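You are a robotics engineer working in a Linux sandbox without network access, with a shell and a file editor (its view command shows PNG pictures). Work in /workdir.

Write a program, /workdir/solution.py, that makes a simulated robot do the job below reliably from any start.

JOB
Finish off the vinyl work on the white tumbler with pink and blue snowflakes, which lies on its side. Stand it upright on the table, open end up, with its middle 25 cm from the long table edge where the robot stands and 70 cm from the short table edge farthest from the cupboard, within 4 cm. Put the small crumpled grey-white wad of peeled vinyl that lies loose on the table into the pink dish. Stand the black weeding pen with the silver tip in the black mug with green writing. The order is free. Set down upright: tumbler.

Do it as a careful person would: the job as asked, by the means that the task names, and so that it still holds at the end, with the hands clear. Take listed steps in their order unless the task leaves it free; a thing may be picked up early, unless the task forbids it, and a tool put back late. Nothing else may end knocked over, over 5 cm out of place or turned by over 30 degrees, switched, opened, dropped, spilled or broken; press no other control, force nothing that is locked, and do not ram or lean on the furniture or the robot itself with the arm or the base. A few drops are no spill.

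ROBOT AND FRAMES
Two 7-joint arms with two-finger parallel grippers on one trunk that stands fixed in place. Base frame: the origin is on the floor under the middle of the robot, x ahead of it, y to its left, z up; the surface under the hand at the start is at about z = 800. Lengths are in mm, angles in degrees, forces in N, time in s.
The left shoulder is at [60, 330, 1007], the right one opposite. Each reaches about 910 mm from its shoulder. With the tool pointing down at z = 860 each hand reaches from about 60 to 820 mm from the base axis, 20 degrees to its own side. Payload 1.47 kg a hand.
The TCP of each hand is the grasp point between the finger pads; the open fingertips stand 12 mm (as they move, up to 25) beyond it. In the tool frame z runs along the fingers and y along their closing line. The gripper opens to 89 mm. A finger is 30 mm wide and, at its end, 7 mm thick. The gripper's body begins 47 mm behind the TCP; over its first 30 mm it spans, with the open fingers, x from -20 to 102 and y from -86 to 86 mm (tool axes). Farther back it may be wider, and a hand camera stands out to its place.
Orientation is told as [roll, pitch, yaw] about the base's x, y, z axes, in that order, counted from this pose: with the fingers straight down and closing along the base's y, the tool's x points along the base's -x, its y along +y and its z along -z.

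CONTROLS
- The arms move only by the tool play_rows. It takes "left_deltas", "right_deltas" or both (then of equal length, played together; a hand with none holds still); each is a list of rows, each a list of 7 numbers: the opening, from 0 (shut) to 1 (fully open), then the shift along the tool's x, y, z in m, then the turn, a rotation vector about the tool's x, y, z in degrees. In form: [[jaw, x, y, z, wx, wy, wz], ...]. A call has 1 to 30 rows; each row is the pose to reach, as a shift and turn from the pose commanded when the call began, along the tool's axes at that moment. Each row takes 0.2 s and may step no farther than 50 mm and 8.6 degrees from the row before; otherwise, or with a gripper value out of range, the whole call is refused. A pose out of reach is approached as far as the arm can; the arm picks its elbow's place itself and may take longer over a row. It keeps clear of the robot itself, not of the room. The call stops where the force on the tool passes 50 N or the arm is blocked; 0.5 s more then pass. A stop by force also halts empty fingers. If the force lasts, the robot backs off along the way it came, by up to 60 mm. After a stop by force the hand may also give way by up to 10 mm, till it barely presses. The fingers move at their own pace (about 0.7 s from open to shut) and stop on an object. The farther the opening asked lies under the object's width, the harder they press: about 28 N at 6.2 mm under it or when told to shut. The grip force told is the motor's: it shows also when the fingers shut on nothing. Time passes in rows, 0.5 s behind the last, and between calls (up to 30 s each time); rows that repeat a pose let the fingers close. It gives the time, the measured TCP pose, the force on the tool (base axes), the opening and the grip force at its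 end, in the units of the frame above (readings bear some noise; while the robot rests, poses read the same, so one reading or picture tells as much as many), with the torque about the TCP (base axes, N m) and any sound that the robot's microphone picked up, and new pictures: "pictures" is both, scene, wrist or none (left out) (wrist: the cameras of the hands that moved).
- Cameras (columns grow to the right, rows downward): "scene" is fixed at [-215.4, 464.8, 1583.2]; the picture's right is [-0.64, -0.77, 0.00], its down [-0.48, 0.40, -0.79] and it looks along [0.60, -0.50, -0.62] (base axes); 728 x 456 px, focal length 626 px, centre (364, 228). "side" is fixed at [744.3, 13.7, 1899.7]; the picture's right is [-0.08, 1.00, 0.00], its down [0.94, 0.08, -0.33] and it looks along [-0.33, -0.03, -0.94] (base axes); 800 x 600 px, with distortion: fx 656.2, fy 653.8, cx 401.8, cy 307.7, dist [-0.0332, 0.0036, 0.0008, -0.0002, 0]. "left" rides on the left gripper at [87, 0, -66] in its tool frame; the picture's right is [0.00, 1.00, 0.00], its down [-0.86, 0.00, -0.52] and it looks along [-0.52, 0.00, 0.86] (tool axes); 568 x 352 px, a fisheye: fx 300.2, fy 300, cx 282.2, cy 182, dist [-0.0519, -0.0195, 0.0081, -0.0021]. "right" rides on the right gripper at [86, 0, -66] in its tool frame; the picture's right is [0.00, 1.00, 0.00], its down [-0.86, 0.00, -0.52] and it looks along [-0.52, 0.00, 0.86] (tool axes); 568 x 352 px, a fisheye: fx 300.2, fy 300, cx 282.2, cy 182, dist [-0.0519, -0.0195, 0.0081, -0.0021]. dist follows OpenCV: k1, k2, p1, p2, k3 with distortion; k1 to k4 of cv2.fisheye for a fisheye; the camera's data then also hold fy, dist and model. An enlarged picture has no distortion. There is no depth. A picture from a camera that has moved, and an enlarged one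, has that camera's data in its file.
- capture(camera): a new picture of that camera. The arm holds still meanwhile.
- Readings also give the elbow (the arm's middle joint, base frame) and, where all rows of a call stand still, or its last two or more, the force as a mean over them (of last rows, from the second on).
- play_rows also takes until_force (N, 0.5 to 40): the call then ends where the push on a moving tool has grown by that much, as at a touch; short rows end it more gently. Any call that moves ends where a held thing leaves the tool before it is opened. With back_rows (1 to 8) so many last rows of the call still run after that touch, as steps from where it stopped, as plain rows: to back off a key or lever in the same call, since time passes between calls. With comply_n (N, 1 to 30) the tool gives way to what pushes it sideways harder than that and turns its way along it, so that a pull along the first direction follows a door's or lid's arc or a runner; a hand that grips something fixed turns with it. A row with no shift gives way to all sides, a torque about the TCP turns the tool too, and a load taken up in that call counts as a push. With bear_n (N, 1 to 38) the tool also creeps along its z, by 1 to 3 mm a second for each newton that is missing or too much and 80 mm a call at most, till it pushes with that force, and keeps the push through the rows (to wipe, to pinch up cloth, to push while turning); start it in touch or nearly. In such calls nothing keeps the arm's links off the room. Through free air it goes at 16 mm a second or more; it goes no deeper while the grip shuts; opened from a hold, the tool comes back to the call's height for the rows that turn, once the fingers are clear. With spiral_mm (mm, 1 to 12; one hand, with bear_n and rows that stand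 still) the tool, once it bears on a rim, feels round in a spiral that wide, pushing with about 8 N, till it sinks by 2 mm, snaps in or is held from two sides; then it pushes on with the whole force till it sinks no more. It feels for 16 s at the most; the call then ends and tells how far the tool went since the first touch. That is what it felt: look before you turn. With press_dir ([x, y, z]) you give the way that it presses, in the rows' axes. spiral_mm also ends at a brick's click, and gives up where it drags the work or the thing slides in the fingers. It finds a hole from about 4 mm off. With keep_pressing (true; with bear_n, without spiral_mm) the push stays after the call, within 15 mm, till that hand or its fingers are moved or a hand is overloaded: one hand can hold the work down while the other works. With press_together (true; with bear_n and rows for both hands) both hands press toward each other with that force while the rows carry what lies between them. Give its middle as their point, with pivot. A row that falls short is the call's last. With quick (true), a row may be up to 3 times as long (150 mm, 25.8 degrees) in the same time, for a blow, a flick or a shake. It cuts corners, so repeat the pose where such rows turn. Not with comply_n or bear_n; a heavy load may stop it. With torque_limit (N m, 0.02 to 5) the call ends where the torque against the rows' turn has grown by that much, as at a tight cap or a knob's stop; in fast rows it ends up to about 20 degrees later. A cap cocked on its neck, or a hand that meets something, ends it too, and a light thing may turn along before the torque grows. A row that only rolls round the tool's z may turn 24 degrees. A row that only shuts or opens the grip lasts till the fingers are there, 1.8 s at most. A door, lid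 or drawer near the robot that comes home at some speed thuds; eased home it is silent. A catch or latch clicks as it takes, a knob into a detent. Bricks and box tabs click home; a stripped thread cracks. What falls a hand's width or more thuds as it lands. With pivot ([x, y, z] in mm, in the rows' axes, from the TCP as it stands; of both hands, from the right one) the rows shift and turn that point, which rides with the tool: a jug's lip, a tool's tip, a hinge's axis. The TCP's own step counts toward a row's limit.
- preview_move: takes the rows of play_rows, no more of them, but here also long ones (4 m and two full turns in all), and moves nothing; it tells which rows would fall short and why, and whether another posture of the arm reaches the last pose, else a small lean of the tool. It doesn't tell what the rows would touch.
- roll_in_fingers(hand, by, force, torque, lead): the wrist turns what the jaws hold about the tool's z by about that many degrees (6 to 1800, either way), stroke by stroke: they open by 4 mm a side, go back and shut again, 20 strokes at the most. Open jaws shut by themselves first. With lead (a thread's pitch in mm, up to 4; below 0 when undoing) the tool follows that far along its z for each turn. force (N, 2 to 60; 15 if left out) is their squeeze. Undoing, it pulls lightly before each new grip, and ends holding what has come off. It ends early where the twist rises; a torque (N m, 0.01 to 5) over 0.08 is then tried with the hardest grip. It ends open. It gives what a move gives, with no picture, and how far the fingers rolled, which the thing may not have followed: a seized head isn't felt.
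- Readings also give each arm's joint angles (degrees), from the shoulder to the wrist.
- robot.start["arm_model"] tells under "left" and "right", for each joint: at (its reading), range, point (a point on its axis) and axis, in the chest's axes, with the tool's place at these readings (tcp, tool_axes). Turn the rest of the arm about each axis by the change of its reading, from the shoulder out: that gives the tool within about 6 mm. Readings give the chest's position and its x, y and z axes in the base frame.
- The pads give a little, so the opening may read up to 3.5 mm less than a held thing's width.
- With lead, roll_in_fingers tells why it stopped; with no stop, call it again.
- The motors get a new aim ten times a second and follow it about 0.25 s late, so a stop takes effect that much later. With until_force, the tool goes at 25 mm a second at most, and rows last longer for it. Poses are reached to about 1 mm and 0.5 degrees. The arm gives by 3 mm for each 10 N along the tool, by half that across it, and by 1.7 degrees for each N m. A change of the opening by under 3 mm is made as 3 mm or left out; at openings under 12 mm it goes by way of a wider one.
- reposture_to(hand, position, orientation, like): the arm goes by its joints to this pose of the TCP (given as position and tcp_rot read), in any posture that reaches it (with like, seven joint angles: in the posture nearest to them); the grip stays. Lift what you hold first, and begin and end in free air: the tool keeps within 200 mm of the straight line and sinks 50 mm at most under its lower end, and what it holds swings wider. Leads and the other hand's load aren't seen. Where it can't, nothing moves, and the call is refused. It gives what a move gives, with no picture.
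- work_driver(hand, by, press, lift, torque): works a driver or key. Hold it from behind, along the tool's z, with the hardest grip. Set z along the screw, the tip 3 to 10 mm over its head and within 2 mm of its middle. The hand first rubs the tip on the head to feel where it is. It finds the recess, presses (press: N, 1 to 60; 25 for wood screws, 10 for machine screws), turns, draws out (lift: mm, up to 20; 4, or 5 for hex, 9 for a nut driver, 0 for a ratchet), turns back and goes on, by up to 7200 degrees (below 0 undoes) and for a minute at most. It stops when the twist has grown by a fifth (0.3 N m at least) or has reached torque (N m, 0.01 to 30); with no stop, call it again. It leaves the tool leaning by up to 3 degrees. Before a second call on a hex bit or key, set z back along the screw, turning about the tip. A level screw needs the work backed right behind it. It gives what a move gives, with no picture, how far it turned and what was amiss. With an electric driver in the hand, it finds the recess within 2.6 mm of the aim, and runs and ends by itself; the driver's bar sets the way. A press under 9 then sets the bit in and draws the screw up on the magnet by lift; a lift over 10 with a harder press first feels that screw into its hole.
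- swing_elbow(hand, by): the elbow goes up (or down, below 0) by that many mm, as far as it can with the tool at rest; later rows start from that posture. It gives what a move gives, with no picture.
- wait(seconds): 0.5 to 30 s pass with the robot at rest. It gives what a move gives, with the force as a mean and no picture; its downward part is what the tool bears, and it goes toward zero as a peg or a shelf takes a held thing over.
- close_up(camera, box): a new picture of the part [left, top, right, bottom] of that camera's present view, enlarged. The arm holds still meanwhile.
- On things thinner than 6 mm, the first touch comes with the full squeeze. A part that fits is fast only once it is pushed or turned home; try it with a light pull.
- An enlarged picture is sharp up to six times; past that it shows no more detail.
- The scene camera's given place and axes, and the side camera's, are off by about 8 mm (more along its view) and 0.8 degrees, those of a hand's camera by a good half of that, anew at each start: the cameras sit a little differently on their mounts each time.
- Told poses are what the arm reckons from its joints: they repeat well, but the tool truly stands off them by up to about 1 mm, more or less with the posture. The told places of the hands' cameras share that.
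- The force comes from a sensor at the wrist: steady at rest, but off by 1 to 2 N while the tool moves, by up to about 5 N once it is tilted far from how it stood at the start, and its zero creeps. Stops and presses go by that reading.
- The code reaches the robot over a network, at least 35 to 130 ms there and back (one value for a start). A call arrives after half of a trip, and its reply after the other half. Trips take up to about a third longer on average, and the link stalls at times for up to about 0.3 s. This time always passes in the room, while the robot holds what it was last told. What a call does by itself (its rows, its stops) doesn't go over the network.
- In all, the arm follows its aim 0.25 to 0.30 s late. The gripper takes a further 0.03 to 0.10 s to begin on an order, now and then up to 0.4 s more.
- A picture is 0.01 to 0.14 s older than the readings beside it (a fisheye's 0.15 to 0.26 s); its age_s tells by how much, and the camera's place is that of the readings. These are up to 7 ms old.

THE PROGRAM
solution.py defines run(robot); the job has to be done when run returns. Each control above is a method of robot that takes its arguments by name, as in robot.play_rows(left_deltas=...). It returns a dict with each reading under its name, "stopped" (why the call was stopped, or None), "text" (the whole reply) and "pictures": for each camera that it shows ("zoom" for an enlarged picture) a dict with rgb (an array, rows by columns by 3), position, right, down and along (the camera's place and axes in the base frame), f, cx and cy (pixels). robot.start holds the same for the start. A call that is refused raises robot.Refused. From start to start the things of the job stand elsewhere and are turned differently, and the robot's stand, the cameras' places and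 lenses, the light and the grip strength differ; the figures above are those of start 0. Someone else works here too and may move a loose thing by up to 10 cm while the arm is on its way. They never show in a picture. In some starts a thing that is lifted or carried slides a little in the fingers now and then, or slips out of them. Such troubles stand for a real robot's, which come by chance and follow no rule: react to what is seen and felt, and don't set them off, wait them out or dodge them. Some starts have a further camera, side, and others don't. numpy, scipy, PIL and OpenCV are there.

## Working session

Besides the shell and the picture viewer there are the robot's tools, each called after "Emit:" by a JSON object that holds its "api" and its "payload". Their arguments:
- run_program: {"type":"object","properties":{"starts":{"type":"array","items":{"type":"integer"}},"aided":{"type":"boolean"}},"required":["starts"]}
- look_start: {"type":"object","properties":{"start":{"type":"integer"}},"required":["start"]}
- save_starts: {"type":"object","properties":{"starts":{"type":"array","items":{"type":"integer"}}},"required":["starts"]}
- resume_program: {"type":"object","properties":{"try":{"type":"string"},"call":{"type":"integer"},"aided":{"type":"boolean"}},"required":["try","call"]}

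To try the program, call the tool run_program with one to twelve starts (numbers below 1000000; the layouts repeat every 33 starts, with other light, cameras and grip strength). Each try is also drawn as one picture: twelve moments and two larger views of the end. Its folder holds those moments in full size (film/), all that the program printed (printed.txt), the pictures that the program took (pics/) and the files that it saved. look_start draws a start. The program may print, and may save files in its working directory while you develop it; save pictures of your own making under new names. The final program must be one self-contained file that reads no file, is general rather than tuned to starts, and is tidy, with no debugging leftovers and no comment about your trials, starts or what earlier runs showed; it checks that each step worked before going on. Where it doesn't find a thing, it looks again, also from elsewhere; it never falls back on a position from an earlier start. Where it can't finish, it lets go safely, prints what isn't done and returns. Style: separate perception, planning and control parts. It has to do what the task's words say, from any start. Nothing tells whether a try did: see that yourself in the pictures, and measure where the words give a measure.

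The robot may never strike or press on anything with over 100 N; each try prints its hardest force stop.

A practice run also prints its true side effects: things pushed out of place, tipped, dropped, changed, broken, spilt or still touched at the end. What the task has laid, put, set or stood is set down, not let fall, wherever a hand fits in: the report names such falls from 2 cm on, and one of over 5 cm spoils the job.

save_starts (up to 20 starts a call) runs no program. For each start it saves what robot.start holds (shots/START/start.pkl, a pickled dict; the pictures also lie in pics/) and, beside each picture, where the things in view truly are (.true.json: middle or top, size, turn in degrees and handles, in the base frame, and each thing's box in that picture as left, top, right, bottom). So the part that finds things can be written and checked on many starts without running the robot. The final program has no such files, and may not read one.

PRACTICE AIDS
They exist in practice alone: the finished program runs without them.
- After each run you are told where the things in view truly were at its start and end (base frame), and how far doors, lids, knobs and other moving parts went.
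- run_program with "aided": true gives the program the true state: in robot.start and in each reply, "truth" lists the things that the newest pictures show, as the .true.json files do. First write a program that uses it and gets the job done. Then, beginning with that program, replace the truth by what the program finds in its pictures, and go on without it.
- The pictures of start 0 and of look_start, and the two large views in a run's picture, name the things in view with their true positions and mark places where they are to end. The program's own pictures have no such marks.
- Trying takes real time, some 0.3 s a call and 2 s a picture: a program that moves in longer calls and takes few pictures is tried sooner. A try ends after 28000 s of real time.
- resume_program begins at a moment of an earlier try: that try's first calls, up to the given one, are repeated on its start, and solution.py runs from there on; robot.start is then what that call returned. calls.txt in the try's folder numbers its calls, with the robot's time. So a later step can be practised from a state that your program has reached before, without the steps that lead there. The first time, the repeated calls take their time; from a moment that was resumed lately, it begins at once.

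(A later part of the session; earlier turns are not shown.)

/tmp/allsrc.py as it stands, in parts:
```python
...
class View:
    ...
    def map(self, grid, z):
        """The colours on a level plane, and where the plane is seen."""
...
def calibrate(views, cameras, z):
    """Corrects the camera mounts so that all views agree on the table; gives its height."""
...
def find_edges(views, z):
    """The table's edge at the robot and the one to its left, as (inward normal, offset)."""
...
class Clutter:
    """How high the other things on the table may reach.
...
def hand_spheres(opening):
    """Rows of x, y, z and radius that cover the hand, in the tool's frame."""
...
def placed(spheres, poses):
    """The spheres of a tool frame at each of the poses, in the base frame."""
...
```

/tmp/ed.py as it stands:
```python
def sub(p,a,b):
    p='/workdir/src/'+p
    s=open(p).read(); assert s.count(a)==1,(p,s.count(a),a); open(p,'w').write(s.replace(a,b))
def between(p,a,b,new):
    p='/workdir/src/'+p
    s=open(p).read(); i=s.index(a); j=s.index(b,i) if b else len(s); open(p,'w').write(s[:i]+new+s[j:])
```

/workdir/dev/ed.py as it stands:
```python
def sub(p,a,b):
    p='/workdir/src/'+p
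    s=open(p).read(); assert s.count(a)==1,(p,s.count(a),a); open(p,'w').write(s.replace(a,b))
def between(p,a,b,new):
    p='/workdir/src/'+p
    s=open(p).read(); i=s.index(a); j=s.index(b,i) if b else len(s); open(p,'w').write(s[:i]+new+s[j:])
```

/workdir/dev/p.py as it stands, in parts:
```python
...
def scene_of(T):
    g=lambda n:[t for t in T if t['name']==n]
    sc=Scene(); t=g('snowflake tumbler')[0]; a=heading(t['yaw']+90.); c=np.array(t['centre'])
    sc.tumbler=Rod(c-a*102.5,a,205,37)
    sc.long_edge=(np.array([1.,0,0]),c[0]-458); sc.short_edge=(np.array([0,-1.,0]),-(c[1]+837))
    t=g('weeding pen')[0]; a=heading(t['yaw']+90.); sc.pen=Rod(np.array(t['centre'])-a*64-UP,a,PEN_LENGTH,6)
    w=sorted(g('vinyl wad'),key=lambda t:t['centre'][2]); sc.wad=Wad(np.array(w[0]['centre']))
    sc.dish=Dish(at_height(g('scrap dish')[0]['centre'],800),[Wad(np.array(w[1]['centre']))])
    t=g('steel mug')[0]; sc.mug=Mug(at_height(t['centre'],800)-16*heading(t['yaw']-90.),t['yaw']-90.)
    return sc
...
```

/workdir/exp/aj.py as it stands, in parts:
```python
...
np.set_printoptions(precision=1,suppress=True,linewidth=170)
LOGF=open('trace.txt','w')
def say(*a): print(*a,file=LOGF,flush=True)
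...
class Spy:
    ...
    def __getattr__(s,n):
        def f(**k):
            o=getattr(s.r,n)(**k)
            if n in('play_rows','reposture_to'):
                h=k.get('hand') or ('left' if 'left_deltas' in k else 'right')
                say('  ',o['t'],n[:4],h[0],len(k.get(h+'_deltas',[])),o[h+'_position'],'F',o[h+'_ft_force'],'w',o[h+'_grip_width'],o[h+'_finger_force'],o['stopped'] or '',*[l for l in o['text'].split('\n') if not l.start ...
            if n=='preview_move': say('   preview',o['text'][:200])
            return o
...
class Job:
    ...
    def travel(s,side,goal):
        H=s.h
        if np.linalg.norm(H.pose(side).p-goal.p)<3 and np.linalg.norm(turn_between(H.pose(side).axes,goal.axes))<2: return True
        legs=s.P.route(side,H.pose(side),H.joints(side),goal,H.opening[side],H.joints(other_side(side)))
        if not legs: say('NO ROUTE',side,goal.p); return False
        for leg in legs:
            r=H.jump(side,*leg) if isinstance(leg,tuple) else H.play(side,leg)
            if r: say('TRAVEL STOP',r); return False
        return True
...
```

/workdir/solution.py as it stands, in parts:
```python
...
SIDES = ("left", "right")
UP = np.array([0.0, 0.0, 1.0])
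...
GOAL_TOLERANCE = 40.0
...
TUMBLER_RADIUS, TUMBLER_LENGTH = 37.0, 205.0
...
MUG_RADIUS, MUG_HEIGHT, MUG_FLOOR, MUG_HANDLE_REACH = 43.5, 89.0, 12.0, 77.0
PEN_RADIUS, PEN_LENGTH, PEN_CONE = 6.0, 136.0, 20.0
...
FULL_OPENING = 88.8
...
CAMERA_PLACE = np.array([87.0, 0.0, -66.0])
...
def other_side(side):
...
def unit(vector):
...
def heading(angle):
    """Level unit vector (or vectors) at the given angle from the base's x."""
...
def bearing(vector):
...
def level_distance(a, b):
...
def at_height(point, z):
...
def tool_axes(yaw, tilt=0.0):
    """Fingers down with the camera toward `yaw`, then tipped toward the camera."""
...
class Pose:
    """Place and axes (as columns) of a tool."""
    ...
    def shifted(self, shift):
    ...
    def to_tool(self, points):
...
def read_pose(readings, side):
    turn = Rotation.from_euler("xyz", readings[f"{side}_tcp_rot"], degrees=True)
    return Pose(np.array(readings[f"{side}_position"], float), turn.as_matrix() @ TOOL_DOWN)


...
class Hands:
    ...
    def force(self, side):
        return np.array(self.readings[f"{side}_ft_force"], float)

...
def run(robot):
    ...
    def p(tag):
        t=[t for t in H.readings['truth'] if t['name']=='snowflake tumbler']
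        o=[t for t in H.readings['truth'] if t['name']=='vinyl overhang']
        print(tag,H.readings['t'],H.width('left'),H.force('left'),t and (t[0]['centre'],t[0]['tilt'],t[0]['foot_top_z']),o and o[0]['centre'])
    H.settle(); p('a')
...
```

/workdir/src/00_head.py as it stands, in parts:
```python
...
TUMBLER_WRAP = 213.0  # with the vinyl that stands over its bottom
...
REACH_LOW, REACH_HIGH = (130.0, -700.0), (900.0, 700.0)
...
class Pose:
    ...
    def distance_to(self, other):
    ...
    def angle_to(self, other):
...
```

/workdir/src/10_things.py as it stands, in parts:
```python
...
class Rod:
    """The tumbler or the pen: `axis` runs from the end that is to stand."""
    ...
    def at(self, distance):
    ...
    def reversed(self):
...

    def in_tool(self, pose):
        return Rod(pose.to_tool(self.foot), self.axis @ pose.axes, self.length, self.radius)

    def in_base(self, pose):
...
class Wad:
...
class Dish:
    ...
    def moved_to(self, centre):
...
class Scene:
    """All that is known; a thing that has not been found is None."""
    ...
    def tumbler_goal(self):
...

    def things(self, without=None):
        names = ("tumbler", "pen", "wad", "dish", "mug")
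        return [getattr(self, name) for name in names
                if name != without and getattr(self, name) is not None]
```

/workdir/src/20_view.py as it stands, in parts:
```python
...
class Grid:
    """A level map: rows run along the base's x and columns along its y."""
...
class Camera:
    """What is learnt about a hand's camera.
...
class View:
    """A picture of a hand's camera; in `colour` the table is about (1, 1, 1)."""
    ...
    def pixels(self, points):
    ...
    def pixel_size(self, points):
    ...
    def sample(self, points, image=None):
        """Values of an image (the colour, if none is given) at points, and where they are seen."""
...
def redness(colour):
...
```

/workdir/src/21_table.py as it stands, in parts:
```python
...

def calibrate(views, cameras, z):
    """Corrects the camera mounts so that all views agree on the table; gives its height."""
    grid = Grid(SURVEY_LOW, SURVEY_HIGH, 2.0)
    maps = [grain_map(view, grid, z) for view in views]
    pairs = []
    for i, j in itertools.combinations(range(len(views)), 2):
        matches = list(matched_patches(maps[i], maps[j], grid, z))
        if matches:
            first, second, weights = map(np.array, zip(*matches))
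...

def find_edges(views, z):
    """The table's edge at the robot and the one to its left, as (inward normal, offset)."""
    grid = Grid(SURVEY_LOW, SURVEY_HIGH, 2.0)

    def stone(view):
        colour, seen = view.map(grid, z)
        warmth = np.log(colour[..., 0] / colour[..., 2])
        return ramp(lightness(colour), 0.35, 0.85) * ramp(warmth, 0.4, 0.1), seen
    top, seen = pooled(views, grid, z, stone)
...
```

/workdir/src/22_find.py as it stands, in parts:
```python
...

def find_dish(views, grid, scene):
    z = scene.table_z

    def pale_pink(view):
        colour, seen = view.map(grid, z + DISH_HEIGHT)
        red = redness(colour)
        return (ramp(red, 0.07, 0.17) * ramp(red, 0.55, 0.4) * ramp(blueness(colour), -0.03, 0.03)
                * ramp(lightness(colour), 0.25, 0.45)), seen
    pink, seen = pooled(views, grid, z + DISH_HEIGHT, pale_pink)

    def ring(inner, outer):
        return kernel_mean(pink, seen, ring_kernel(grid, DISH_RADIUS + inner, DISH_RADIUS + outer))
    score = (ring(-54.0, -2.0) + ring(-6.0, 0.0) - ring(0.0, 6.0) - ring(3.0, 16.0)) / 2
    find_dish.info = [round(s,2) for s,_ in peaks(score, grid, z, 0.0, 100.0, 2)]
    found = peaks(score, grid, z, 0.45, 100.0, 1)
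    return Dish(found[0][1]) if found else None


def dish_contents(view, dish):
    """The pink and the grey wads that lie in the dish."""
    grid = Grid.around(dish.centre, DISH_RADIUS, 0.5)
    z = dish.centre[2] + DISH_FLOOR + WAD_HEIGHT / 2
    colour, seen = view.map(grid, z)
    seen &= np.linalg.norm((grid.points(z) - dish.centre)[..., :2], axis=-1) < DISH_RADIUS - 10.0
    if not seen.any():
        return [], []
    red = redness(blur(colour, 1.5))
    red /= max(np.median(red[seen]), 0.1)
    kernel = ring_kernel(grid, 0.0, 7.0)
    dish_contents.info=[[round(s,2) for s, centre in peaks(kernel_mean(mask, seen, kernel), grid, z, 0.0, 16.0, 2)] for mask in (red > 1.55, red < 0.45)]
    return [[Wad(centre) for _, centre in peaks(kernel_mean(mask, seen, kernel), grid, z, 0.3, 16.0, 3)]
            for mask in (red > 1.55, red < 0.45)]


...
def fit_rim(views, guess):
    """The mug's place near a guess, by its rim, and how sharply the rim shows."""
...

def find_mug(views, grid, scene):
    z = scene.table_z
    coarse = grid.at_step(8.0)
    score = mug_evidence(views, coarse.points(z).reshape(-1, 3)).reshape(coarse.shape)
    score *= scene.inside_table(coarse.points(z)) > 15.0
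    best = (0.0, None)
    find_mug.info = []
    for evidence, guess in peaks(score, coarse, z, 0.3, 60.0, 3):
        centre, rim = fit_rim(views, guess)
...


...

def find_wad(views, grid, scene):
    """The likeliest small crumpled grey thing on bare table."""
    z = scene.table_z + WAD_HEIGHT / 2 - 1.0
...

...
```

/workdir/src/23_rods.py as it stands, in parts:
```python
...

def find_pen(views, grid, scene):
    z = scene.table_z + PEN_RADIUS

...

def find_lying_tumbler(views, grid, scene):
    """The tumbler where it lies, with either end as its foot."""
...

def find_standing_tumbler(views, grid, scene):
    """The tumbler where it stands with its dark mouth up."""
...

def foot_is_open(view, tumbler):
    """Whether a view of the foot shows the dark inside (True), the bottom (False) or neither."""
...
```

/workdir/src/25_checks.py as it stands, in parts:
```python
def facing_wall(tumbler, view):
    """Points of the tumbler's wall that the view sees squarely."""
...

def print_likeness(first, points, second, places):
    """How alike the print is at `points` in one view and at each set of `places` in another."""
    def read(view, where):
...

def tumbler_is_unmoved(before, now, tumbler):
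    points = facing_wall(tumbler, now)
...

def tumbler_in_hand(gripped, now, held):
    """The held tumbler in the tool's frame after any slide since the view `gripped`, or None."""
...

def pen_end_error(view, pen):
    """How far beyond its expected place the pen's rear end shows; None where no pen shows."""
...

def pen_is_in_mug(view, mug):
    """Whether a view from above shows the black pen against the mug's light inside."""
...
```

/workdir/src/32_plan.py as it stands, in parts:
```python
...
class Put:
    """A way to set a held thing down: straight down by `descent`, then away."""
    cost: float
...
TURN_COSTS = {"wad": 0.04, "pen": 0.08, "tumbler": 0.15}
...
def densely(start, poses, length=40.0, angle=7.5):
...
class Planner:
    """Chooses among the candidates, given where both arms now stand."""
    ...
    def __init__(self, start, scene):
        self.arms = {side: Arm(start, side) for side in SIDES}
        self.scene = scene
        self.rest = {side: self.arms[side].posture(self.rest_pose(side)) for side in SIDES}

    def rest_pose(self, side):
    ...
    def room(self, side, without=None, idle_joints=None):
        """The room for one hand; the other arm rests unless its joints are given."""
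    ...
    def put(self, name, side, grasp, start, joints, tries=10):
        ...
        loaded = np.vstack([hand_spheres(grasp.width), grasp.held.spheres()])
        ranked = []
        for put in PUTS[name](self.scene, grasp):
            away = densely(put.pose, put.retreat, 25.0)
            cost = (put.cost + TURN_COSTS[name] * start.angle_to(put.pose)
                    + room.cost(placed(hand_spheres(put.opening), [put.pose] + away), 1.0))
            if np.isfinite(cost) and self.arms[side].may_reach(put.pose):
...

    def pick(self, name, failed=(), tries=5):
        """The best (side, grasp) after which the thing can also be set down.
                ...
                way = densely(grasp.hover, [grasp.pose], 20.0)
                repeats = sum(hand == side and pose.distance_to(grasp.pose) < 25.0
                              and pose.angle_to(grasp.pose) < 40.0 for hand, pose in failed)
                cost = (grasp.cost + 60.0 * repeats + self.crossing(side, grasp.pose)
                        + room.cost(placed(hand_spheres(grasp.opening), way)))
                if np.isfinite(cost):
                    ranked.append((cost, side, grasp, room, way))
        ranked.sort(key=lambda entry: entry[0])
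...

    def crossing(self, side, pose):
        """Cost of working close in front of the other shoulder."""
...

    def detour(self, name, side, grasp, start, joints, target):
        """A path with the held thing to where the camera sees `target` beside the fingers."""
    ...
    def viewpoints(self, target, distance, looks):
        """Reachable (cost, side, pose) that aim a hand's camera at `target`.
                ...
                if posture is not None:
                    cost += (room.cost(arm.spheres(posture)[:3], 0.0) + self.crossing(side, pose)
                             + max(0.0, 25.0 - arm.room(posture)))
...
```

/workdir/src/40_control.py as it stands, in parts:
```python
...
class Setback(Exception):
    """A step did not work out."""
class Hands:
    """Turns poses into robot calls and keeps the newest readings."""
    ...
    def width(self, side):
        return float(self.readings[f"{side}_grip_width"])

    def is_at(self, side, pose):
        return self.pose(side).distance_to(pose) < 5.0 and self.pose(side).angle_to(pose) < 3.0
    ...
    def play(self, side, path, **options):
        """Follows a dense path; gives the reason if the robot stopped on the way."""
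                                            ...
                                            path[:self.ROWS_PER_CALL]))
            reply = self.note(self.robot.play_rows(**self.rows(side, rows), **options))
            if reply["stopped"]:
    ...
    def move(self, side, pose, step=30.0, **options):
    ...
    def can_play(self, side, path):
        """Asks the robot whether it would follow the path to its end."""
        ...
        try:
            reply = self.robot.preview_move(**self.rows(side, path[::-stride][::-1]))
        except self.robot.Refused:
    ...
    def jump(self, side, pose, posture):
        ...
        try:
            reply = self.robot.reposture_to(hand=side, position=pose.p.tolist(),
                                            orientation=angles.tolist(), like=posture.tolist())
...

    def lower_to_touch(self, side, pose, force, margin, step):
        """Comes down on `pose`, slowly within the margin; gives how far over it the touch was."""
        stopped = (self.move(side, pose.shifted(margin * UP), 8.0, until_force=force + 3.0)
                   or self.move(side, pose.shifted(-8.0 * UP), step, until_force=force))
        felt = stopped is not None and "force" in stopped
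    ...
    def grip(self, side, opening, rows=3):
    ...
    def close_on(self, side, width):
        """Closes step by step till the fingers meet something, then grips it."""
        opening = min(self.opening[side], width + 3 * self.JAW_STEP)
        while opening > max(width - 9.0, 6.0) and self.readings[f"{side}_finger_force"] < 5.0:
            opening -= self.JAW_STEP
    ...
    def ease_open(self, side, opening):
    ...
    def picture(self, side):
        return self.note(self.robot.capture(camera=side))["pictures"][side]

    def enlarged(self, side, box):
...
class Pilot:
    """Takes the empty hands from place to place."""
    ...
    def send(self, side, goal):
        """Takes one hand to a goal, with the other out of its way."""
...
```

```bash
cd /workdir; cat > src/50_observe.py <<'E'
# ---------------------------------------------------------------------------
# The job: looking
# ---------------------------------------------------------------------------

FINDERS = {"tumbler": find_lying_tumbler, "dish": find_dish, "mug": find_mug,
           "pen": find_pen, "wad": find_wad}

# To look at a thing: the camera's distance, how far around it to enlarge, the tool's tilts.
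FROM_ABOVE, ASLANT = (31, 15, 0, 45), (0, 62, -5)
CLOSE_LOOKS = {"tumbler": (330.0, 145.0, FROM_ABOVE), "dish": (300.0, 80.0, FROM_ABOVE),
               "mug": (320.0, 105.0, ASLANT), "pen": (280.0, 90.0, FROM_ABOVE),
               "wad": (280.0, 47.0, FROM_ABOVE)}

# Places of the left camera (x, y, height over the table, yaw, tilt); the right one mirrors them.
SWEEPS = (((420, 240, 400, -90, 0), (490, 200, 410, 0, 0), (500, 220, 450, 0, 31),
           (700, 190, 420, 0, 31), (640, 520, 400, 15, 31), (330, 760, 400, 45, 31)),
          ((400, 180, 380, -30, 31), (600, 200, 380, -20, 10), (680, 380, 380, 0, 45),
           (450, 450, 380, 20, 10), (400, 800, 430, 50, 40)))


class Observer:
    """Moves the cameras and keeps the scene up to date."""

    def __init__(self, hands, pilot, planner, scene):
        self.hands, self.pilot, self.planner, self.scene = hands, pilot, planner, scene
        self.cameras = {side: Camera(side) for side in SIDES}
        self.sweeps = itertools.cycle(SWEEPS)
        self.table = Grid(REACH_LOW, REACH_HIGH, 2.0)

    def view(self, side, picture=None):
        picture = picture or self.hands.picture(side)
        return View(picture, self.cameras[side], self.hands.pose(side), self.hands.width(side))

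    def view_from(self, side, pose):
        if not self.pilot.send(side, pose):
            return None
        if self.hands.width(side) < FULL_OPENING - 5.0:
            self.hands.grip(side, FULL_OPENING)
        return self.view(side)

    def zoom(self, wide, point, reach):
        half = min(reach / wide.pixel_size(point), wide.height / 2)
        middle = np.clip(wide.pixels(point), half, np.subtract([wide.width, wide.height], half))
        box = [int(value) for value in (*(middle - half), *(middle + half))]
        return self.view(wide.camera.side, self.hands.enlarged(wide.camera.side, box))

    def views_of(self, target, distance, reach, looks):
        """Wide and enlarged views of a target, each pair from another place."""
        options = [(cost + 0.03 * self.hands.pose(side).distance_to(pose), side, pose)
                   for cost, side, pose in self.planner.viewpoints(target, distance, looks)]
        tried = []
        for _, side, pose in sorted(options, key=lambda option: option[0]):
            if len(tried) < 4 and all(hand != side or pose.angle_to(other) > 18.0
                                      for hand, other in tried):
                tried.append((side, pose))
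                wide = self.view_from(side, pose)
                if wide:
                    yield wide, self.zoom(wide, target, reach)

    def look_down(self, target, distance, reach, tilts=FROM_ABOVE, turn=0):
        def looks(outward):
            return [(0.1 * abs(swing - turn) + 3.0 * rank, outward + swing, tilt)
                    for swing in (0, -40, 40, -80, 80) for rank, tilt in enumerate(tilts)]
        for views in self.views_of(target, distance, reach, looks):
            return views
        raise Setback("no camera can be brought over the place")

    def sweep(self):
        """Views of the whole table, from other places than the last time."""
        views, stops = [self.view(side) for side in SIDES], next(self.sweeps)
        for side, sign in zip(SIDES, (1.0, -1.0)):
            for x, y, height, yaw, tilt in stops:
                axes = tool_axes(sign * yaw, tilt)
                place = np.array([x, sign * y, self.scene.table_z + height])
                views.append(self.view_from(side, Pose(place - axes @ CAMERA_PLACE, axes)))
        return [view for view in views if view]

    def survey(self):
        """Learns the cameras' mounts, the table and roughly where things are."""
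        scene, views = self.scene, []
        for _ in SWEEPS:
            views += self.sweep()
            for _ in range(2):
                scene.table_z = calibrate(views, self.cameras, scene.table_z)
            scene.long_edge, scene.short_edge = find_edges(views, scene.table_z)
            for name, finder in FINDERS.items():
                setattr(scene, name, finder(views, self.table, scene))
            if scene.short_edge and len(scene.things()) == len(FINDERS):
                break
        scene.clutter = Clutter(views, scene)

    def examine(self, name, guess):
        """Looks for a thing at and around a guess; gives the close view that fixed its place."""
        distance, reach, tilts = CLOSE_LOOKS[name]
        for turn in (0, 80, -80):
            target = guess.centre + (MUG_HEIGHT / 2 * UP if name == "mug" else 0.0)
            wide, close = self.look_down(target, distance, reach, tilts, turn)
            found = FINDERS[name]([close], Grid.around(target, 1.3 * reach, reach / 90.0), self.scene)
            if found and level_distance(found.centre, target) < 0.3 * reach:
                setattr(self.scene, name, found)
                return close
            around = Grid.around(target, 260.0, 1.5)
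            found = found or FINDERS[name]([wide], around, self.scene)
            if name == "tumbler" and not found and self.sees_tumbler_standing(wide, around):
                return close
            guess = found or guess
            setattr(self.scene, name, guess)
        return None

    def locate(self, name):
        """Fixes a thing's place: where it was last seen or else anywhere on the table."""
        scene, guess = self.scene, getattr(self.scene, name)
        close = guess and self.examine(name, guess)
        for _ in SWEEPS:
            overview = [] if close else self.sweep()
            while not close and len(scene.look_alikes) < 3:
                guess = FINDERS[name](overview, self.table, scene)
                if guess is None:
                    break
                close = self.examine(name, guess)
                scene.look_alikes.append(guess)
            scene.look_alikes = []
        if not close:
            raise Setback(f"the {name} was not found")
        return close

    def sees_tumbler_standing(self, view, grid):
        """Follows up a hint in a view by a look from straight above."""
        hint = find_standing_tumbler([view], grid, self.scene)
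        if hint is None:
            return False
        self.scene.tumbler = hint
        top, _ = self.look_down(hint.at(hint.length), 250.0, 70.0)
        found = find_standing_tumbler([top], Grid.around(hint.foot, 100.0, 2.0), self.scene)
        self.scene.tumbler = found or hint
        return found is not None

    def tell_ends_apart(self):
        """Makes the lying tumbler's closed end its foot."""
        for tumbler in (self.scene.tumbler, self.scene.tumbler.reversed()):
            def looks(_, inward=bearing(tumbler.axis)):
                return [(abs(tilt - best) + 0.5 * abs(swing), inward + flip + swing, tilt)
                        for flip, best, tilts in ((0, 75, (85, 75, 68)), (180, -12, (-15, -8)))
                        for tilt in tilts for swing in (0, -20, 20, -35, 35)]
            for _, close in itertools.islice(self.views_of(tumbler.foot, 300.0, 60.0, looks), 2):
                is_open = foot_is_open(close, tumbler)
                if is_open is not None:
                    tumbler = tumbler.reversed() if is_open else tumbler
                    self.scene.tumbler = Rod(tumbler.at(TUMBLER_WRAP - TUMBLER_LENGTH), tumbler.axis,
                                             TUMBLER_LENGTH, TUMBLER_RADIUS)
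                    return
        raise Setback("the tumbler's open end can't be told from its bottom")

    def look_into_dish(self):
        """Gives the grey wads that lie in the dish."""
        pink, grey = dish_contents(self.locate("dish"), self.scene.dish)
        self.scene.dish.scraps = pink + grey
        return grey

    def prepare(self, name):
        """Finds a thing and the place where it is to go; gives the close view of the thing."""
        if name == "wad":
            self.look_into_dish()
        elif name == "pen":
            self.locate("mug")
        elif self.scene.short_edge is None:
            raise Setback("the table's edges were not found")
        close = self.locate(name)
        if name == "tumbler" and not self.scene.tumbler.stands:
            self.tell_ends_apart()
        return close

    def confirm(self, name, before, view):
        """Makes sure that a thing is still under the hand; gives a small correction of its place."""
        thing = getattr(self.scene, name)
        if name == "tumbler":
            if shows_print(view, thing) if thing.stands else tumbler_is_unmoved(before, view, thing):
                return np.zeros(3)
        else:
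            grid = (Grid.around(thing.centre, 32.0, 0.5) if name == "wad"
                    else Grid.around(thing.centre, 120.0, 1.0))
            found = FINDERS[name]([view], grid, self.scene)
            if found and level_distance(found.centre, thing.centre) < 12.0:
                shift = (found.centre - thing.centre) * [1, 1, 0]
                if name == "wad":
                    return shift
                if abs(found.axis @ thing.axis) > 0.99:
                    return shift - (shift @ thing.axis) * thing.axis
        raise Setback(f"the {name} is no longer where it was")

    def dish_has_moved(self, view):
        dish = self.scene.dish
        found = find_dish([view], Grid.around(dish.centre, 180.0, 1.5), self.scene)
        if found is None:
            raise Setback("the dish is no longer where it was")
        if level_distance(found.centre, dish.centre) < 6.0:
            return False
        self.scene.dish = dish.moved_to(found.centre)
        return True

    def mug_is_unmoved(self, view):
        centre, sharpness = fit_rim([view], self.scene.mug.centre)
        return sharpness > 0.25 and level_distance(centre, self.scene.mug.centre) < 7.0

    def follow_mug(self, view):
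        if not self.mug_is_unmoved(view):
            found = find_mug([view], Grid.around(self.scene.mug.centre, 140.0, 2.0), self.scene)
            if found is None:
                raise Setback("the mug is no longer where it was")
            self.scene.mug = found

    def is_in_place(self, name):
        """Looks whether a thing is where the job wants it."""
        scene = self.scene
        if name == "wad":
            return bool(self.look_into_dish())
        if name == "pen":
            for _ in range(2):
                _, top = self.look_down(scene.mug.centre + MUG_HEIGHT * UP, 270.0, 70.0)
                if self.mug_is_unmoved(top):
                    return pen_is_in_mug(top, scene.mug)
                self.locate("mug")
            return False
        goal = scene.tumbler_goal()
        top, _ = self.look_down(goal + TUMBLER_LENGTH * UP, 250.0, 70.0)
        found = find_standing_tumbler([top], Grid.around(goal, 100.0, 2.0), scene)
        scene.tumbler = found or scene.tumbler
        return found is not None and level_distance(found.foot, goal) < GOAL_TOLERANCE - 10.0


E
cat > src/51_job.py <<'E'
# ---------------------------------------------------------------------------
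# The job: doing
# ---------------------------------------------------------------------------

STEPS = {"wad": "put the wad of vinyl into the pink dish",
         "pen": "stand the weeding pen in the black mug",
         "tumbler": "stand the tumbler upright at its place"}
HELD_WIDTHS = {"wad": (5.0, 27.0), "pen": (9.5, 16.0), "tumbler": (68.0, 79.0)}


class Transfer:
    """One try to take a thing and set it down at its place."""

    def __init__(self, job, name):
        self.hands, self.pilot, self.planner = job.hands, job.pilot, job.planner
        self.observer, self.scene, self.name = job.observer, job.scene, name
        self.side = self.grasp = self.gripped_view = None
        self.trail = []

    @property
    def pose(self):
        return self.hands.pose(self.side)

    @property
    def thing(self):
        return self.grasp.held.in_base(self.pose)

    def view(self):
        return self.observer.view(self.side)

    def state(self):
        return dict(name=self.name, side=self.side, grasp=self.grasp, start=self.pose,
                    joints=self.hands.joints(self.side))

    def holds(self):
        if self.hands.opening[self.side] > 0.0:
            return False
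        if self.hands.squeeze(self.side) < 15.0:
            self.hands.grip(self.side, 0.0)
        low, high = HELD_WIDTHS[self.name]
        return low < self.hands.width(self.side) < high

    def run(self):
        before = self.observer.prepare(self.name)
        self.side, self.grasp = self.planner.pick(self.name)
        if self.grasp is None:
            raise Setback(f"no hand can take the {self.name} where it is")
        self.planner.failed.append((self.side, self.grasp.pose))
        self.hands.opening[self.side] = self.grasp.opening
        if not self.pilot.send(self.side, self.grasp.hover):
            raise Setback(f"the hand did not get to the {self.name}")
        try:
            self.take(before)
            self.planner.failed.pop()
            self.carry(densely(self.pose, [self.pose.shifted(30.0 * UP)], 10.0))
            {"wad": self.put_wad, "pen": self.put_pen, "tumbler": self.put_tumbler}[self.name]()
        except Exception:
            self.let_go()
            raise

    def take(self, before):
        hands, side, grasp = self.hands, self.side, self.grasp
        hands.grip(side, grasp.opening)
        over = self.view()
        grasp.pose = grasp.pose.shifted(self.observer.confirm(self.name, before, over))
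        hands.move(side, grasp.hover)
        if self.name == "tumbler":
            if (hands.move(side, grasp.pose, 8.0, until_force=6.0)
                    or not tumbler_is_unmoved(over, self.view(), self.scene.tumbler)):
                raise Setback("the tumbler did not come between the fingers")
        else:
            height = hands.lower_to_touch(side, grasp.pose, 2.0, margin=5.0, beyond=9.0, step=0.6)
            if height is None or height > 4.5:
                raise Setback(f"the fingers did not get down beside the {self.name}")
            hands.move(side, self.pose.shifted(1.6 * UP))
        if hands.close_on(side, grasp.width) or not self.holds():
            hands.opening[side] = grasp.opening
            raise Setback(f"the fingers did not close on the {self.name}")
        self.trail = [self.pose]
        if self.name == "tumbler":
            grasp.held = self.scene.tumbler.in_tool(self.pose).centred()
            self.gripped_view = self.view()

    def carry(self, path):
        """Follows a path with the thing; tells whether the hand got to its end."""
        stopped = self.hands.play(self.side, path)
        reached = np.argmin([self.pose.distance_to(pose) + self.pose.angle_to(pose) for pose in path])
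        self.trail += path[:reached + 1]
        self.check_hold()
        if stopped and "held thing" not in stopped:
            raise Setback(f"the way with the {self.name} was blocked")
        return not stopped

    def check_hold(self):
        if not self.holds():
            fallen = self.thing.lying_on(self.scene.table_z)
            setattr(self.scene, self.name, Wad(fallen.centre) if self.name == "wad" else fallen)
            raise Setback(f"the {self.name} slipped out of the fingers")

    def carry_to_place(self):
        """Carries the thing to over its place; gives the set-down from there."""
        for _ in range(5):
            _, put, path = self.planner.put(**self.state())
            if put is None:
                break
            self.planner.failed.append((self.side, put.pose))
            if self.hands.can_play(self.side, path + densely(put.hover, [put.pose] + put.retreat)):
                arrived = self.carry(path)
                self.planner.failed.pop()
                if arrived:
                    return put
        raise Setback(f"there is no way to the place of the {self.name}")

    def set_down(self, put, force, beyond, highest):
        """Lowers the thing till it is borne, lets it go and takes the hand away."""
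        height = self.hands.lower_to_touch(self.side, put.pose, force, 14.0, beyond, step=1.0)
        self.check_hold()
        if height is None and not beyond and self.hands.is_at(self.side, put.pose):
            height = 0.0
        if height is None or height > highest:
            raise Setback(f"the {self.name} did not come down at its place")
        self.scene.put_in_place(self.name, self.thing)
        self.hands.ease_open(self.side, put.opening)
        offset = self.pose.p - put.pose.p
        away = [pose.shifted(offset) for pose in put.retreat]
        self.hands.play(self.side, densely(self.pose, away, 15.0))

    def put_wad(self):
        put = self.carry_to_place()
        if self.observer.dish_has_moved(self.view()):
            put = self.carry_to_place()
        self.set_down(put, force=3.0, beyond=0.0, highest=16.0)

    def put_pen(self):
        error = pen_end_error(self.view(), self.thing)
        if error is not None and abs(error) > 12.0:
            raise Setback("the pen has shifted in the fingers")
        path = self.planner.detour(target=self.scene.mug.centre + MUG_HEIGHT / 2 * UP, **self.state())
        if path and self.hands.can_play(self.side, path) and self.carry(path):
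            self.observer.follow_mug(self.view())
        self.set_down(self.carry_to_place(), force=3.0, beyond=7.0, highest=45.0)

    def put_tumbler(self):
        put, gripped = self.carry_to_place(), self.grasp.held
        held = tumbler_in_hand(self.gripped_view, self.view(), gripped)
        if held and np.linalg.norm(held.foot - gripped.foot) > 10.0:
            self.grasp.held = held
            put = self.carry_to_place()
        self.set_down(put, force=4.0, beyond=13.0, highest=45.0)

    def let_go(self):
        """Lays a thing that is still held back where it lay, and takes the hand away."""
        hands, side, grasp = self.hands, self.side, self.grasp
        if self.trail and self.holds():
            rest = self.trail[0]
            hands.play(side, [pose for pose in self.trail[::-1] if pose.distance_to(rest) > 25.0])
            if self.holds():
                hands.lower_to_touch(side, rest, 3.0, margin=14.0, beyond=5.0, step=1.0)
                hands.ease_open(side, grasp.opening)
        if hands.opening[side] > 0.0 and self.pose.distance_to(grasp.pose) <= grasp.standoff + 15.0:
            hands.grip(side, hands.opening[side])
            hands.move(side, grasp.hover, 15.0)
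        else:
            hands.move(side, self.pose.shifted(60.0 * UP), 15.0)


class Job:
    ROUNDS, TRIES = 3, 3

    def __init__(self, robot):
        self.scene = Scene()
        self.hands = Hands(robot)
        self.planner = Planner(robot.start, self.scene)
        self.pilot = Pilot(self.hands, self.planner)
        self.observer = Observer(self.hands, self.pilot, self.planner, self.scene)
        self.troubles = (Setback, robot.Refused)
        self.handled, self.done, self.doubted = set(), set(), set()

    def check(self, name):
        self.doubted.discard(name)
        self.done.discard(name)
        try:
            if self.observer.is_in_place(name):
                self.scene.put_in_place(name, getattr(self.scene, name))
                self.done.add(name)
        except self.troubles as trouble:
            print(f"Could not check the {name}: {trouble}")

    def attempt(self, name):
        transfer = Transfer(self, name)
        try:
            transfer.run()
        except self.troubles as trouble:
            print(f"Setback: {trouble}")
            if transfer.trail:
                self.doubted |= self.done
        if transfer.trail:
            self.handled.add(name)
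        if name in self.handled:
            self.check(name)

    def work(self):
        self.observer.survey()
        for _ in range(self.ROUNDS):
            for name, _ in itertools.product(STEPS, range(self.TRIES)):
                if name not in self.done:
                    self.attempt(name)
            for name in sorted(self.doubted):
                self.check(name)

    def finish(self):
        for side in SIDES:
            self.pilot.rest(side)
        for name in STEPS:
            print(f"{'Done' if name in self.done else 'NOT done'}: {STEPS[name]}")


def run(robot):
    job = Job(robot)
    try:
        job.work()
    finally:
        job.finish()
E
python3 - <<'E'
exec(open('/workdir/dev/ed.py').read())
sub('10_things.py',"""    def in_tool(self""","""    def lying_on(self, table_z):
        \"\"\"Where it would lie if it fell straight down.\"\"\"
        axis = heading(bearing(self.axis))
        centre = at_height(self.centre, table_z + self.radius)
        return Rod(centre - self.length / 2 * axis, axis, self.length, self.radius)

    def centred(self):
        \"\"\"In a tool's frame: as the closing fingers line it up between them.\"\"\"
        return Rod(self.foot * [1, 0, 1], unit(self.axis * [1, 0, 1]), self.length, self.radius)

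    def in_tool(self""")
sub('10_things.py',"""    def things(self""","""    def put_in_place(self, name, thing):
        \"\"\"Notes the room that a thing takes up once it is where the job wants it.\"\"\"
        if name == "wad":
            self.wad = None
        elif name == "pen":
            self.pen = Rod(self.mug.centre, UP, MUG_FLOOR + PEN_LENGTH, MUG_RADIUS + 20.0)
        else:
            self.tumbler = Rod(at_height(thing.foot, self.table_z), UP, thing.length, thing.radius)

    def things(self""")
sub('25_checks.py',"def print_likeness(",'''def shows_print(view, tumbler):
    points = facing_wall(tumbler, view)
    return len(points) > 100 and redness(view.sample(points)[0]).std() > 0.07


def print_likeness(''')
p='40_control.py'
sub(p,"    def is_at(",'''    def squeeze(self, side):
        return float(self.readings[f"{side}_finger_force"])

    def is_at(''')
sub(p,'self.readings[f"{side}_finger_force"] < 5.0','self.squeeze(side) < 5.0')
sub(p,"force, margin, step):","force, margin, beyond, step):")
sub(p,"pose.shifted(-8.0 * UP)","pose.shifted(-beyond * UP)")
p='32_plan.py'
sub(p,"        self.scene = scene\n        self.rest","        self.scene = scene\n        self.failed = []  # (side, pose) of grasps and set-downs that came to nothing\n        self.rest")
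between(p,"    def pick(self","        ranked = []\n        for side in SIDES",'''    def pick(self, name, tries=5):
        """The best (side, grasp) after which the thing can also be set down."""
''')
between(p,"                repeats = sum(","                if np.isfinite(cost):\n                    ranked.append((cost, side",'''                cost = (grasp.cost + self.misgiving(side, grasp.pose)
                        + room.cost(placed(hand_spheres(grasp.opening), way)))
''')
between(p,"    def crossing(","    def detour",'''    def misgiving(self, side, pose):
        """Cost of working close in front of the other shoulder, or as has failed before."""
        shoulder = self.arms[other_side(side)].shoulder
        failures = sum(hand == side and pose.distance_to(other) < 25.0 and pose.angle_to(other) < 40.0
                       for hand, other in self.failed)
        return 0.25 * max(0.0, 380.0 - level_distance(pose.p, shoulder)) + 60.0 * failures

''')
sub(p,"self.crossing(side, pose)","self.misgiving(side, pose)")
sub(p,"(put.cost + TURN_COSTS[name] * start.angle_to(put.pose)\n","(put.cost + TURN_COSTS[name] * start.angle_to(put.pose) + self.misgiving(side, put.pose)\n")
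E
cat > exp/spy.py <<'E'


# ---- dev logging ----
import pickle, time, sys, traceback
np.set_printoptions(precision=1,suppress=True,linewidth=200)
LOGF=open('trace.txt','w'); LOG=[]; TR=[None]; T0=time.time()
def say(*a): print(*a,file=LOGF,flush=True)
NAMES={'wad':'vinyl wad','pen':'weeding pen','tumbler':'snowflake tumbler','dish':'scrap dish','mug':'steel mug'}
class Spy:
    def __init__(s,r): s.r=r; s.start=r.start; s.Refused=r.Refused; s.n=0; s.truth=[]
    def __getattr__(s,n):
        def f(**k):
            s.n+=1
            try: o=getattr(s.r,n)(**k)
            except s.Refused as e: say('  #',s.n,n,'REFUSED',str(e)[:200]); raise
            s.truth=o.get('truth',s.truth)
            if n in('play_rows','reposture_to'):
                h=k.get('hand') or ('left' if 'left_deltas' in k else 'right')
                say('  #',s.n,o['t'],n[:4],h[0],len(k.get(h+'_deltas',[])),o[h+'_position'],'F',o[h+'_ft_force'],'w',o[h+'_grip_width'],o[h+'_finger_force'],(o['stopped'] or '')[:90],*[l for l in o['text'].split('\n') if not l.startswith(('left','right','chest','t:','truth','stop'))])
                t=TR[0]
                if t and t.trail and t.side==h and 'truth' in o and t.hands.opening[h]==0:
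                    P=read_pose(o,h); T=[x for x in o['truth'] if x['name']==NAMES[t.name]]
                    if T: x=min(T,key=lambda x:np.linalg.norm(P.p-x['centre'])); say('     IN',t.name,P.to_tool(x['centre']),'tilt',x['tilt'],'z',x['foot_top_z'][0])
            if n=='preview_move' and 'every row' not in o['text']: say('  #',s.n,'preview',o['text'][:260])
            return o
        return f
def brief(x):
    if isinstance(x,Rod): return f'Rod{x.centre} b{bearing(x.axis):.0f} z{x.axis[2]:.2f}'
    if isinstance(x,Mug): return f'Mug{x.centre} h{x.handle}'
    if isinstance(x,(Wad,Dish)): return f'{x.centre}'
    if isinstance(x,Pose): return f'P{x.p} x{bearing(x.axes[:,0]):.0f} z{bearing(x.axes[:,2]):.0f} t{np.degrees(np.arccos(-x.axes[2,2])):.0f}'
    if isinstance(x,(Grasp,Put)): return f'{type(x).__name__} {brief(x.pose)} o{x.opening}'
    if isinstance(x,(float,np.floating)): return f'{x:.3g}'
    if isinstance(x,np.ndarray): return str(x) if x.size<13 else '..'
    if isinstance(x,(tuple,list)): return '('+' '.join(map(brief,x))+')' if len(x)<7 and not any(isinstance(e,list) and len(e)>4 for e in x) else '('+' '.join(brief(e) for e in x if not isinstance(e,list))[:150]+')' if isinstance(x,tuple) else f'[{len(x)}]'
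    if isinstance(x,(View,Grid,Scene)): return ''
    return str(x)[:40]
def logged(fn,name,args=False):
    def g(*a,**k):
        t=time.time(); G=globals().get(name,fn); r=fn(*a,**k); info=getattr(G,'info','')
        say(name,*([brief(x) for x in a if isinstance(x,(str,Pose))] if args else []),'->',brief(r),brief(info),f'{time.time()-t:.1f}s' if time.time()-t>1 else ''); return r
    return g
for n in('calibrate','find_edges','find_dish','find_mug','find_pen','find_wad','find_lying_tumbler','find_standing_tumbler','foot_is_open','dish_contents','tumbler_is_unmoved','tumbler_in_hand','pen_end_error','pen_is_in_mug','shows_print'):
    globals()[n]=logged(globals()[n],n)
for k in FINDERS: FINDERS[k]=globals()[FINDERS[k].__name__]
for c,ns in((Planner,('pick',)),(Observer,('confirm','mug_is_unmoved','is_in_place')),(Hands,('lower_to_touch',)),(Transfer,('carry_to_place',))):
    for n in ns: setattr(c,n,logged(getattr(c,n),n,True))
_travel=Pilot.travel
def travel(s,side,goal):
    r=_travel(s,side,goal)
    if not r: say('TRAVEL FAILED',side,brief(goal))
    return r
Pilot.travel=travel
_route=Planner.route
def route(s,**k):
    r=_route(s,**k)
    if not r: say('NO ROUTE',k['side'],brief(k['start']),brief(k['goal']))
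    return r
Planner.route=route
_view=Observer.view
def view(s,side,picture=None):
    f=sys._getframe(1); names=[]
    while f and f.f_code.co_name not in('attempt','work'): names.append(f.f_code.co_name); nm=f.f_locals.get('name'); names+=[nm] if isinstance(nm,str) and nm not in names else []; f=f.f_back
    tag='/'.join(n for n in names[::-1] if n not in('view','view_from','views_of','look_down','<listcomp>','g','run','trun','locate'))
    picture=picture or s.hands.picture(side)
    LOG.append(dict(tag=tag,cam=side,pic=picture,st={k:v for k,v in s.hands.readings.items() if k not in('pictures','text')}))
    T=[t for t in s.hands.robot.truth if t['name'] in NAMES.values()]
    say('VIEW',len(LOG)-1,side,tag,*([f"{t['name'][-4:]}{[int(v) for v in t['centre']]}{int(t['yaw'])}/{t['tilt']}".replace(' ','') for t in T] if 'sweep' not in tag and 'zoom' not in tag else []))
    return _view(s,side,picture)
Observer.view=view
_trun=Transfer.run
def trun(s):
    TR[0]=s; say('=====',s.name)
    try: _trun(s)
    except Exception as e: say('SETBACK',repr(e)); raise
Transfer.run=trun
def run(robot):
    job=Job(Spy(robot))
    try: job.work()
    finally:
        pickle.dump(LOG,open('log.pkl','wb'))
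        pickle.dump(({s:(c.mount,c.tint) for s,c in job.observer.cameras.items()},job.scene.table_z,(job.scene.long_edge,job.scene.short_edge)),open('cal.pkl','wb'))
        job.finish(); say('real',time.time()-T0)
E
cat src/*.py exp/spy.py > solution.py; python3 -c "import solution" && sed -i 's/crossing/misgiving/' dev/p.py && time python3 dev/p.py $(seq 0 22) | awk '{print $1,$2,$3,$4,$6,$7,$12,$13,$14,$15,$16}' | column -c 200
```

```text
bash: column: command not found

real	3m16.363s
user	3m15.845s
sys	0m0.182s
```

Emit:
{"api": "run_program", "payload": {"starts": [0], "aided": true}}

```text
start 0: the program ran to its end; ended at 617 s after 471 calls; force stops 0; side effects: tumbler was dropped, not set down; snowflake tumbler was let fall 25 cm into its place; picture: runs/010_start0/film.png
truly, at the start (base frame, mm): snowflake tumbler middle [638.0, 163.0, 837.0], turned -112.0 degrees; craft table top [630.0, 150.0, 800.0], turned -90.0 degrees; vinyl wad middle [478.0, 158.0, 806.0], turned -44.0 degrees; scrap dish middle [357.0, 143.0, 815.0], turned 103.0 degrees; weeding pen middle [248.0, 9.0, 807.0], turned -90.0 degrees; steel mug middle [232.0, -333.0, 844.0], turned -161.0 degrees; vinyl overhang middle [542.0, 201.0, 836.0], its own corners [[538.0, 202.0, 800.0], [538.0, 202.0, 800.0], [546.0, 199.0, 800.0], [546.0, 199.0, 800.0]], 39% lying open; vinyl wad middle [353.0, 157.0, 811.0], turned 103.0 degrees; weeding pen button middle [315.0, 10.0, 806.0], slid to -0.0 (shut 0.0, open 5.0); resin ball middle [502.0, 479.0, 823.0], turned -90.0 degrees; tumbler cradle middle [545.0, -270.0, 821.0], turned -90.0 degrees; eye bolt middle [550.0, 484.0, 808.0], turned 100.0 degrees
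truly, at the end (base frame, mm): snowflake tumbler middle [430.0, 299.0, 903.0], turned 4.0 degrees; craft table top [630.0, 150.0, 800.0], turned -90.0 degrees; vinyl wad middle [359.0, 131.0, 810.0], turned -3.0 degrees; scrap dish middle [357.0, 143.0, 815.0], turned 103.0 degrees; weeding pen middle [224.0, -371.0, 874.0], turned -174.0 degrees; steel mug middle [232.0, -333.0, 844.0], turned -161.0 degrees; weeding pen button middle [213.0, -391.0, 937.0], slid to -0.0 (shut 0.0, open 5.0); epoxy cup middle [485.0, 650.0, 831.0], turned -90.0 degrees; resin ball middle [502.0, 479.0, 823.0], turned -90.0 degrees; short vinyl strip middle [403.0, 321.0, 871.0], its own corners [[393.0, 301.0, 816.0], [416.0, 333.0, 928.0], [420.0, 334.0, 927.0], [394.0, 306.0, 814.0]], 24% lying open; microfibre cloth middle [543.0, -608.0, 803.0], its own corners [[466.0, -533.0, 803.0], [470.0, -680.0, 805.0], [617.0, -680.0, 804.0], [613.0, -533.0, 803.0]], 100% lying open; eye bolt middle [550.0, 484.0, 808.0], turned 100.0 degrees; paint brush middle [545.0, -480.0, 804.0], turned -2.0 degrees; vinyl squeegee middle [490.0, -401.0, 805.0], turned -82.0 degrees; resin ball middle [620.0, 473.0, 826.0], turned -90.0 degrees; heat gun middle [613.0, 735.0, 827.0], turned -90.0 degrees
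truly, parts that move: weeding pen button slides from 0 (shut) to 5 (open) mm: -0 at the start, -0 to -0 on the way, -0 at the end; UV lamp key slides from 0 (shut) to 2 (open) mm: -0 at the start, -0 to -0 on the way, -0 at the end; heat gun switch turns from -12 (shut) to 12 (open) degrees: -12 at the start, -12 to -12 on the way, -12 at the end; kitchen scale tare button slides from 0 (shut) to 2 (open) mm: -0 at the start, -0 to -0 on the way, -0 at the end; UV lamp tray slides from 0 (shut) to 85 (open) mm: 0 at the start, 0 to 0 on the way, 0 at the end
Setback: the wad slipped out of the fingers
Setback: the wad slipped out of the fingers
Setback: the wad slipped out of the fingers
Setback: the tumbler slipped out of the fingers
Setback: the tumbler slipped out of the fingers
Done: put the wad of vinyl into the pink dish
Done: stand the weeding pen in the black mug
Done: stand the tumbler upright at its place
```

```bash
cd /workdir; cat > dev/t.sh <<'E'
#!/bin/bash
# usage: t.sh run  -> summary lines
grep -vE '^  #.*(play|repo)|^VIEW.*(sweep|zoom)|^     IN' runs/$1/trace.txt | cut -c1-${2:-150}
E
chmod +x dev/t.sh; dev/t.sh 010_start0 | grep -v '^VIEW' | head -90
```

```text
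calibrate -> 803 (3163 0.701) 4.9s
calibrate -> 803 (3169 0.648) 4.5s
find_edges -> (([1. 0. 0.] 180) ([ 0. -1. -0.] -995)) (0.79 0.439 0.0858) 2.6s
find_lying_tumbler -> Rod[633.9 164.8 840.5] b159 z0.00 (0.836 0.587 [634.  168.  862.7] 160 ..) 5.4s
find_dish -> [358.  144.  803.5] (0.86 0.06) 
find_mug -> Mug[ 239.  -347.   803.5] h96.0 ((0.67 0.48) (0.37 0.18) (0.36 0.03)) 2.0s
find_pen -> Rod[252.   10.  809.5] b1 z0.00 (0.92 0.854 0.912 1.22) 4.4s
find_wad -> [480.  156.  809.5] 0.0767 1.7s
===== wad
find_dish -> [356.2 143.1 803.5] (0.94) 
dish_contents -> (([353.2 158.6 813.5]) ()) ((0.93 0.03) ()) 
find_wad -> [477.4 158.6 809.5] 0.12 
pick wad -> (left Grasp P[477.4 158.6 830.2] x-15 z0 t0 o38)  3.1s
find_wad -> [481.4 158.1 809.5] 0.0978 
confirm wad -> [ 4.  -0.5  0. ]  
lower_to_touch left P[481.4 158.1 830.2] x-15 z0 t0 -> -5.84  5.7s
SETBACK Setback('the wad slipped out of the fingers')
find_dish -> [356.2 142.2 803.5] (0.95) 
dish_contents -> (([353.7 158.2 813.5]) ()) ((0.94 0.03) ()) 
is_in_place wad -> False  5.0s
===== wad
find_dish -> [357.1 142.2 803.5] (0.95) 
dish_contents -> (([353.6 158.2 813.5]) ()) ((0.93 0.03) ()) 
find_wad -> None 0.0179 
find_wad -> [418.4  83.3 809.5] 0.0836 
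find_wad -> [418.4  83.3 809.5] 0.124 
pick wad -> (left Grasp P[418.4  83.3 830.2] x-45 z0 t0 o38)  2.7s
find_wad -> [421.4  82.3 809.5] 0.0985 
confirm wad -> [ 3. -1.  0.]  
lower_to_touch left P[421.4  82.3 830.2] x-45 z0 t0 -> -5.64  5.3s
SETBACK Setback('the wad slipped out of the fingers')
find_dish -> [356.2 143.1 803.5] (0.96) 
dish_contents -> (([353.7 158.6 813.5]) ()) ((0.94 0.04) ()) 
is_in_place wad -> False  5.5s
===== wad
find_dish -> [356.2 143.1 803.5] (0.95) 
dish_contents -> (([353.2 158.6 813.5]) ()) ((0.94 0.03) ()) 
find_wad -> None 0.0197 
find_wad -> None 0.0174 
find_wad -> None 0.00618 
find_wad -> None 0.0137 
find_wad -> None 0.00383 
find_wad -> [190.1 -16.7 809.5] 0.0697 
NO ROUTE left P[ 531.8  224.7 1103.4] x-20 z-19 t10 P[ 665.2  380.  1075.3] x-0 z-0 t45
NO ROUTE left P[ 531.8  224.7 1103.4] x-20 z-19 t10 P[ 665.2  380.  1075.3] x-0 z-0 t45
NO ROUTE left P[ 531.2  224.9 1213.1] x-20 z-20 t25 P[ 665.2  380.  1075.3] x-0 z-0 t45
TRAVEL FAILED left P[ 665.2  380.  1075.3] x-0 z-0 t45
NO ROUTE right P[ 529.8 -226.  1104.2] x20 z19 t10 P[ 665.2 -380.  1075.3] x-0 z-0 t45
NO ROUTE right P[ 529.8 -226.  1104.2] x20 z19 t10 P[ 665.2 -380.  1075.3] x-0 z-0 t45
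NO ROUTE right P[ 530.1 -226.2 1212.3] x20 z19 t25 P[ 665.2 -380.  1075.3] x-0 z-0 t45
TRAVEL FAILED right P[ 665.2 -380.  1075.3] x-0 z-0 t45
find_wad -> [ 406.  -194.   809.5] 0.0725 1.2s
find_wad -> [ 405.  -195.6  809.5] 0.128 
pick wad -> (right Grasp P[ 405.  -195.6  830.2] x30 z0 t0 o38)  2.9s
find_wad -> [ 405.5 -195.6  809.5] 0.105 
confirm wad -> [0.5 0.  0. ]  
lower_to_touch right P[ 405.5 -195.6  830.2] x30 z0 t0 -> -5.94  6.6s
SETBACK Setback('the wad slipped out of the fingers')
find_dish -> [358.9 140.4 803.5] (0.96) 
dish_contents -> (([354.9 153.9 813.5]) ()) ((0.93 0) ()) 
is_in_place wad -> False  5.1s
===== pen
find_mug -> Mug[ 235.5 -350.5  803.5] h96.0 ((0.77 0.8)) 
find_pen -> Rod[252.    9.  809.5] b-1 z0.00 (0.864 0.777 1.02 1.37) 
pick pen -> (right Grasp P[293.    8.3 831.4] x-1 z179 t6 o36)  2.3s
find_pen -> Rod[252.    9.  809.5] b0 z0.00 (0.906 0.881 1.04 1.37) 1.0s
confirm pen -> [0. 0. 0.]  1.0s
lower_to_touch right P[293.    8.3 831.4] x-1 z179 t6 -> -5.55  4.7s
pen_end_error -> -2.5  
mug_is_unmoved -> True  
carry_to_place -> Put P[ 226.  -367.   926.4] x-120 z-120 t66 o32.0  8.3s
lower_to_touch right P[ 226.  -367.   926.4] x-120 z-120 t66 -> -3.31  13.6s
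mug_is_unmoved -> True  
pen_is_in_mug -> True (0.0805 0.67) 
is_in_place pen -> True  8.4s
===== tumbler
find_lying_tumbler -> Rod[634.5 164.5 840.5] b159 z0.00 (0.837 0.851 [627.4 168.3 862.7] 160 ..) 1.4s
foot_is_open -> False (0.581 0.64) 
pick tumbler -> (left Grasp P[645.6 160.2 845.5] x-21 z159 t5 o88.8)  1.0s
tumbler_is_unmoved -> True  
confirm tumbler -> [0. 0. 0.]  
tumbler_is_unmoved -> True  
SETBACK Setback('the tumbler slipped out of the fingers')
find_standing_tumbler -> None 0.41 
is_in_place tumbler -> False  20.1s
===== tumbler
find_lying_tumbler -> None (0.464 0.334 [570.8 248.1 862.7] 136 ..) 1.2s
find_lying_tumbler -> Rod[558.2 302.4 840.5] b6 z0.00 (0.593 0.514 [569.3 302.6 862.7] 16 ..) 1.9s
find_lying_tumbler -> Rod[464.9 300.2 840.5] b175 z0.00 (0.858 0.822 [473.7 297.9 862.7] 172 ..) 1.4s
find_lying_tumbler -> Rod[463.7 305.7 840.5] b174 z0.00 (0.857 0.865 [458.4 303.7 862.7] 176 ..) 2.0s
```

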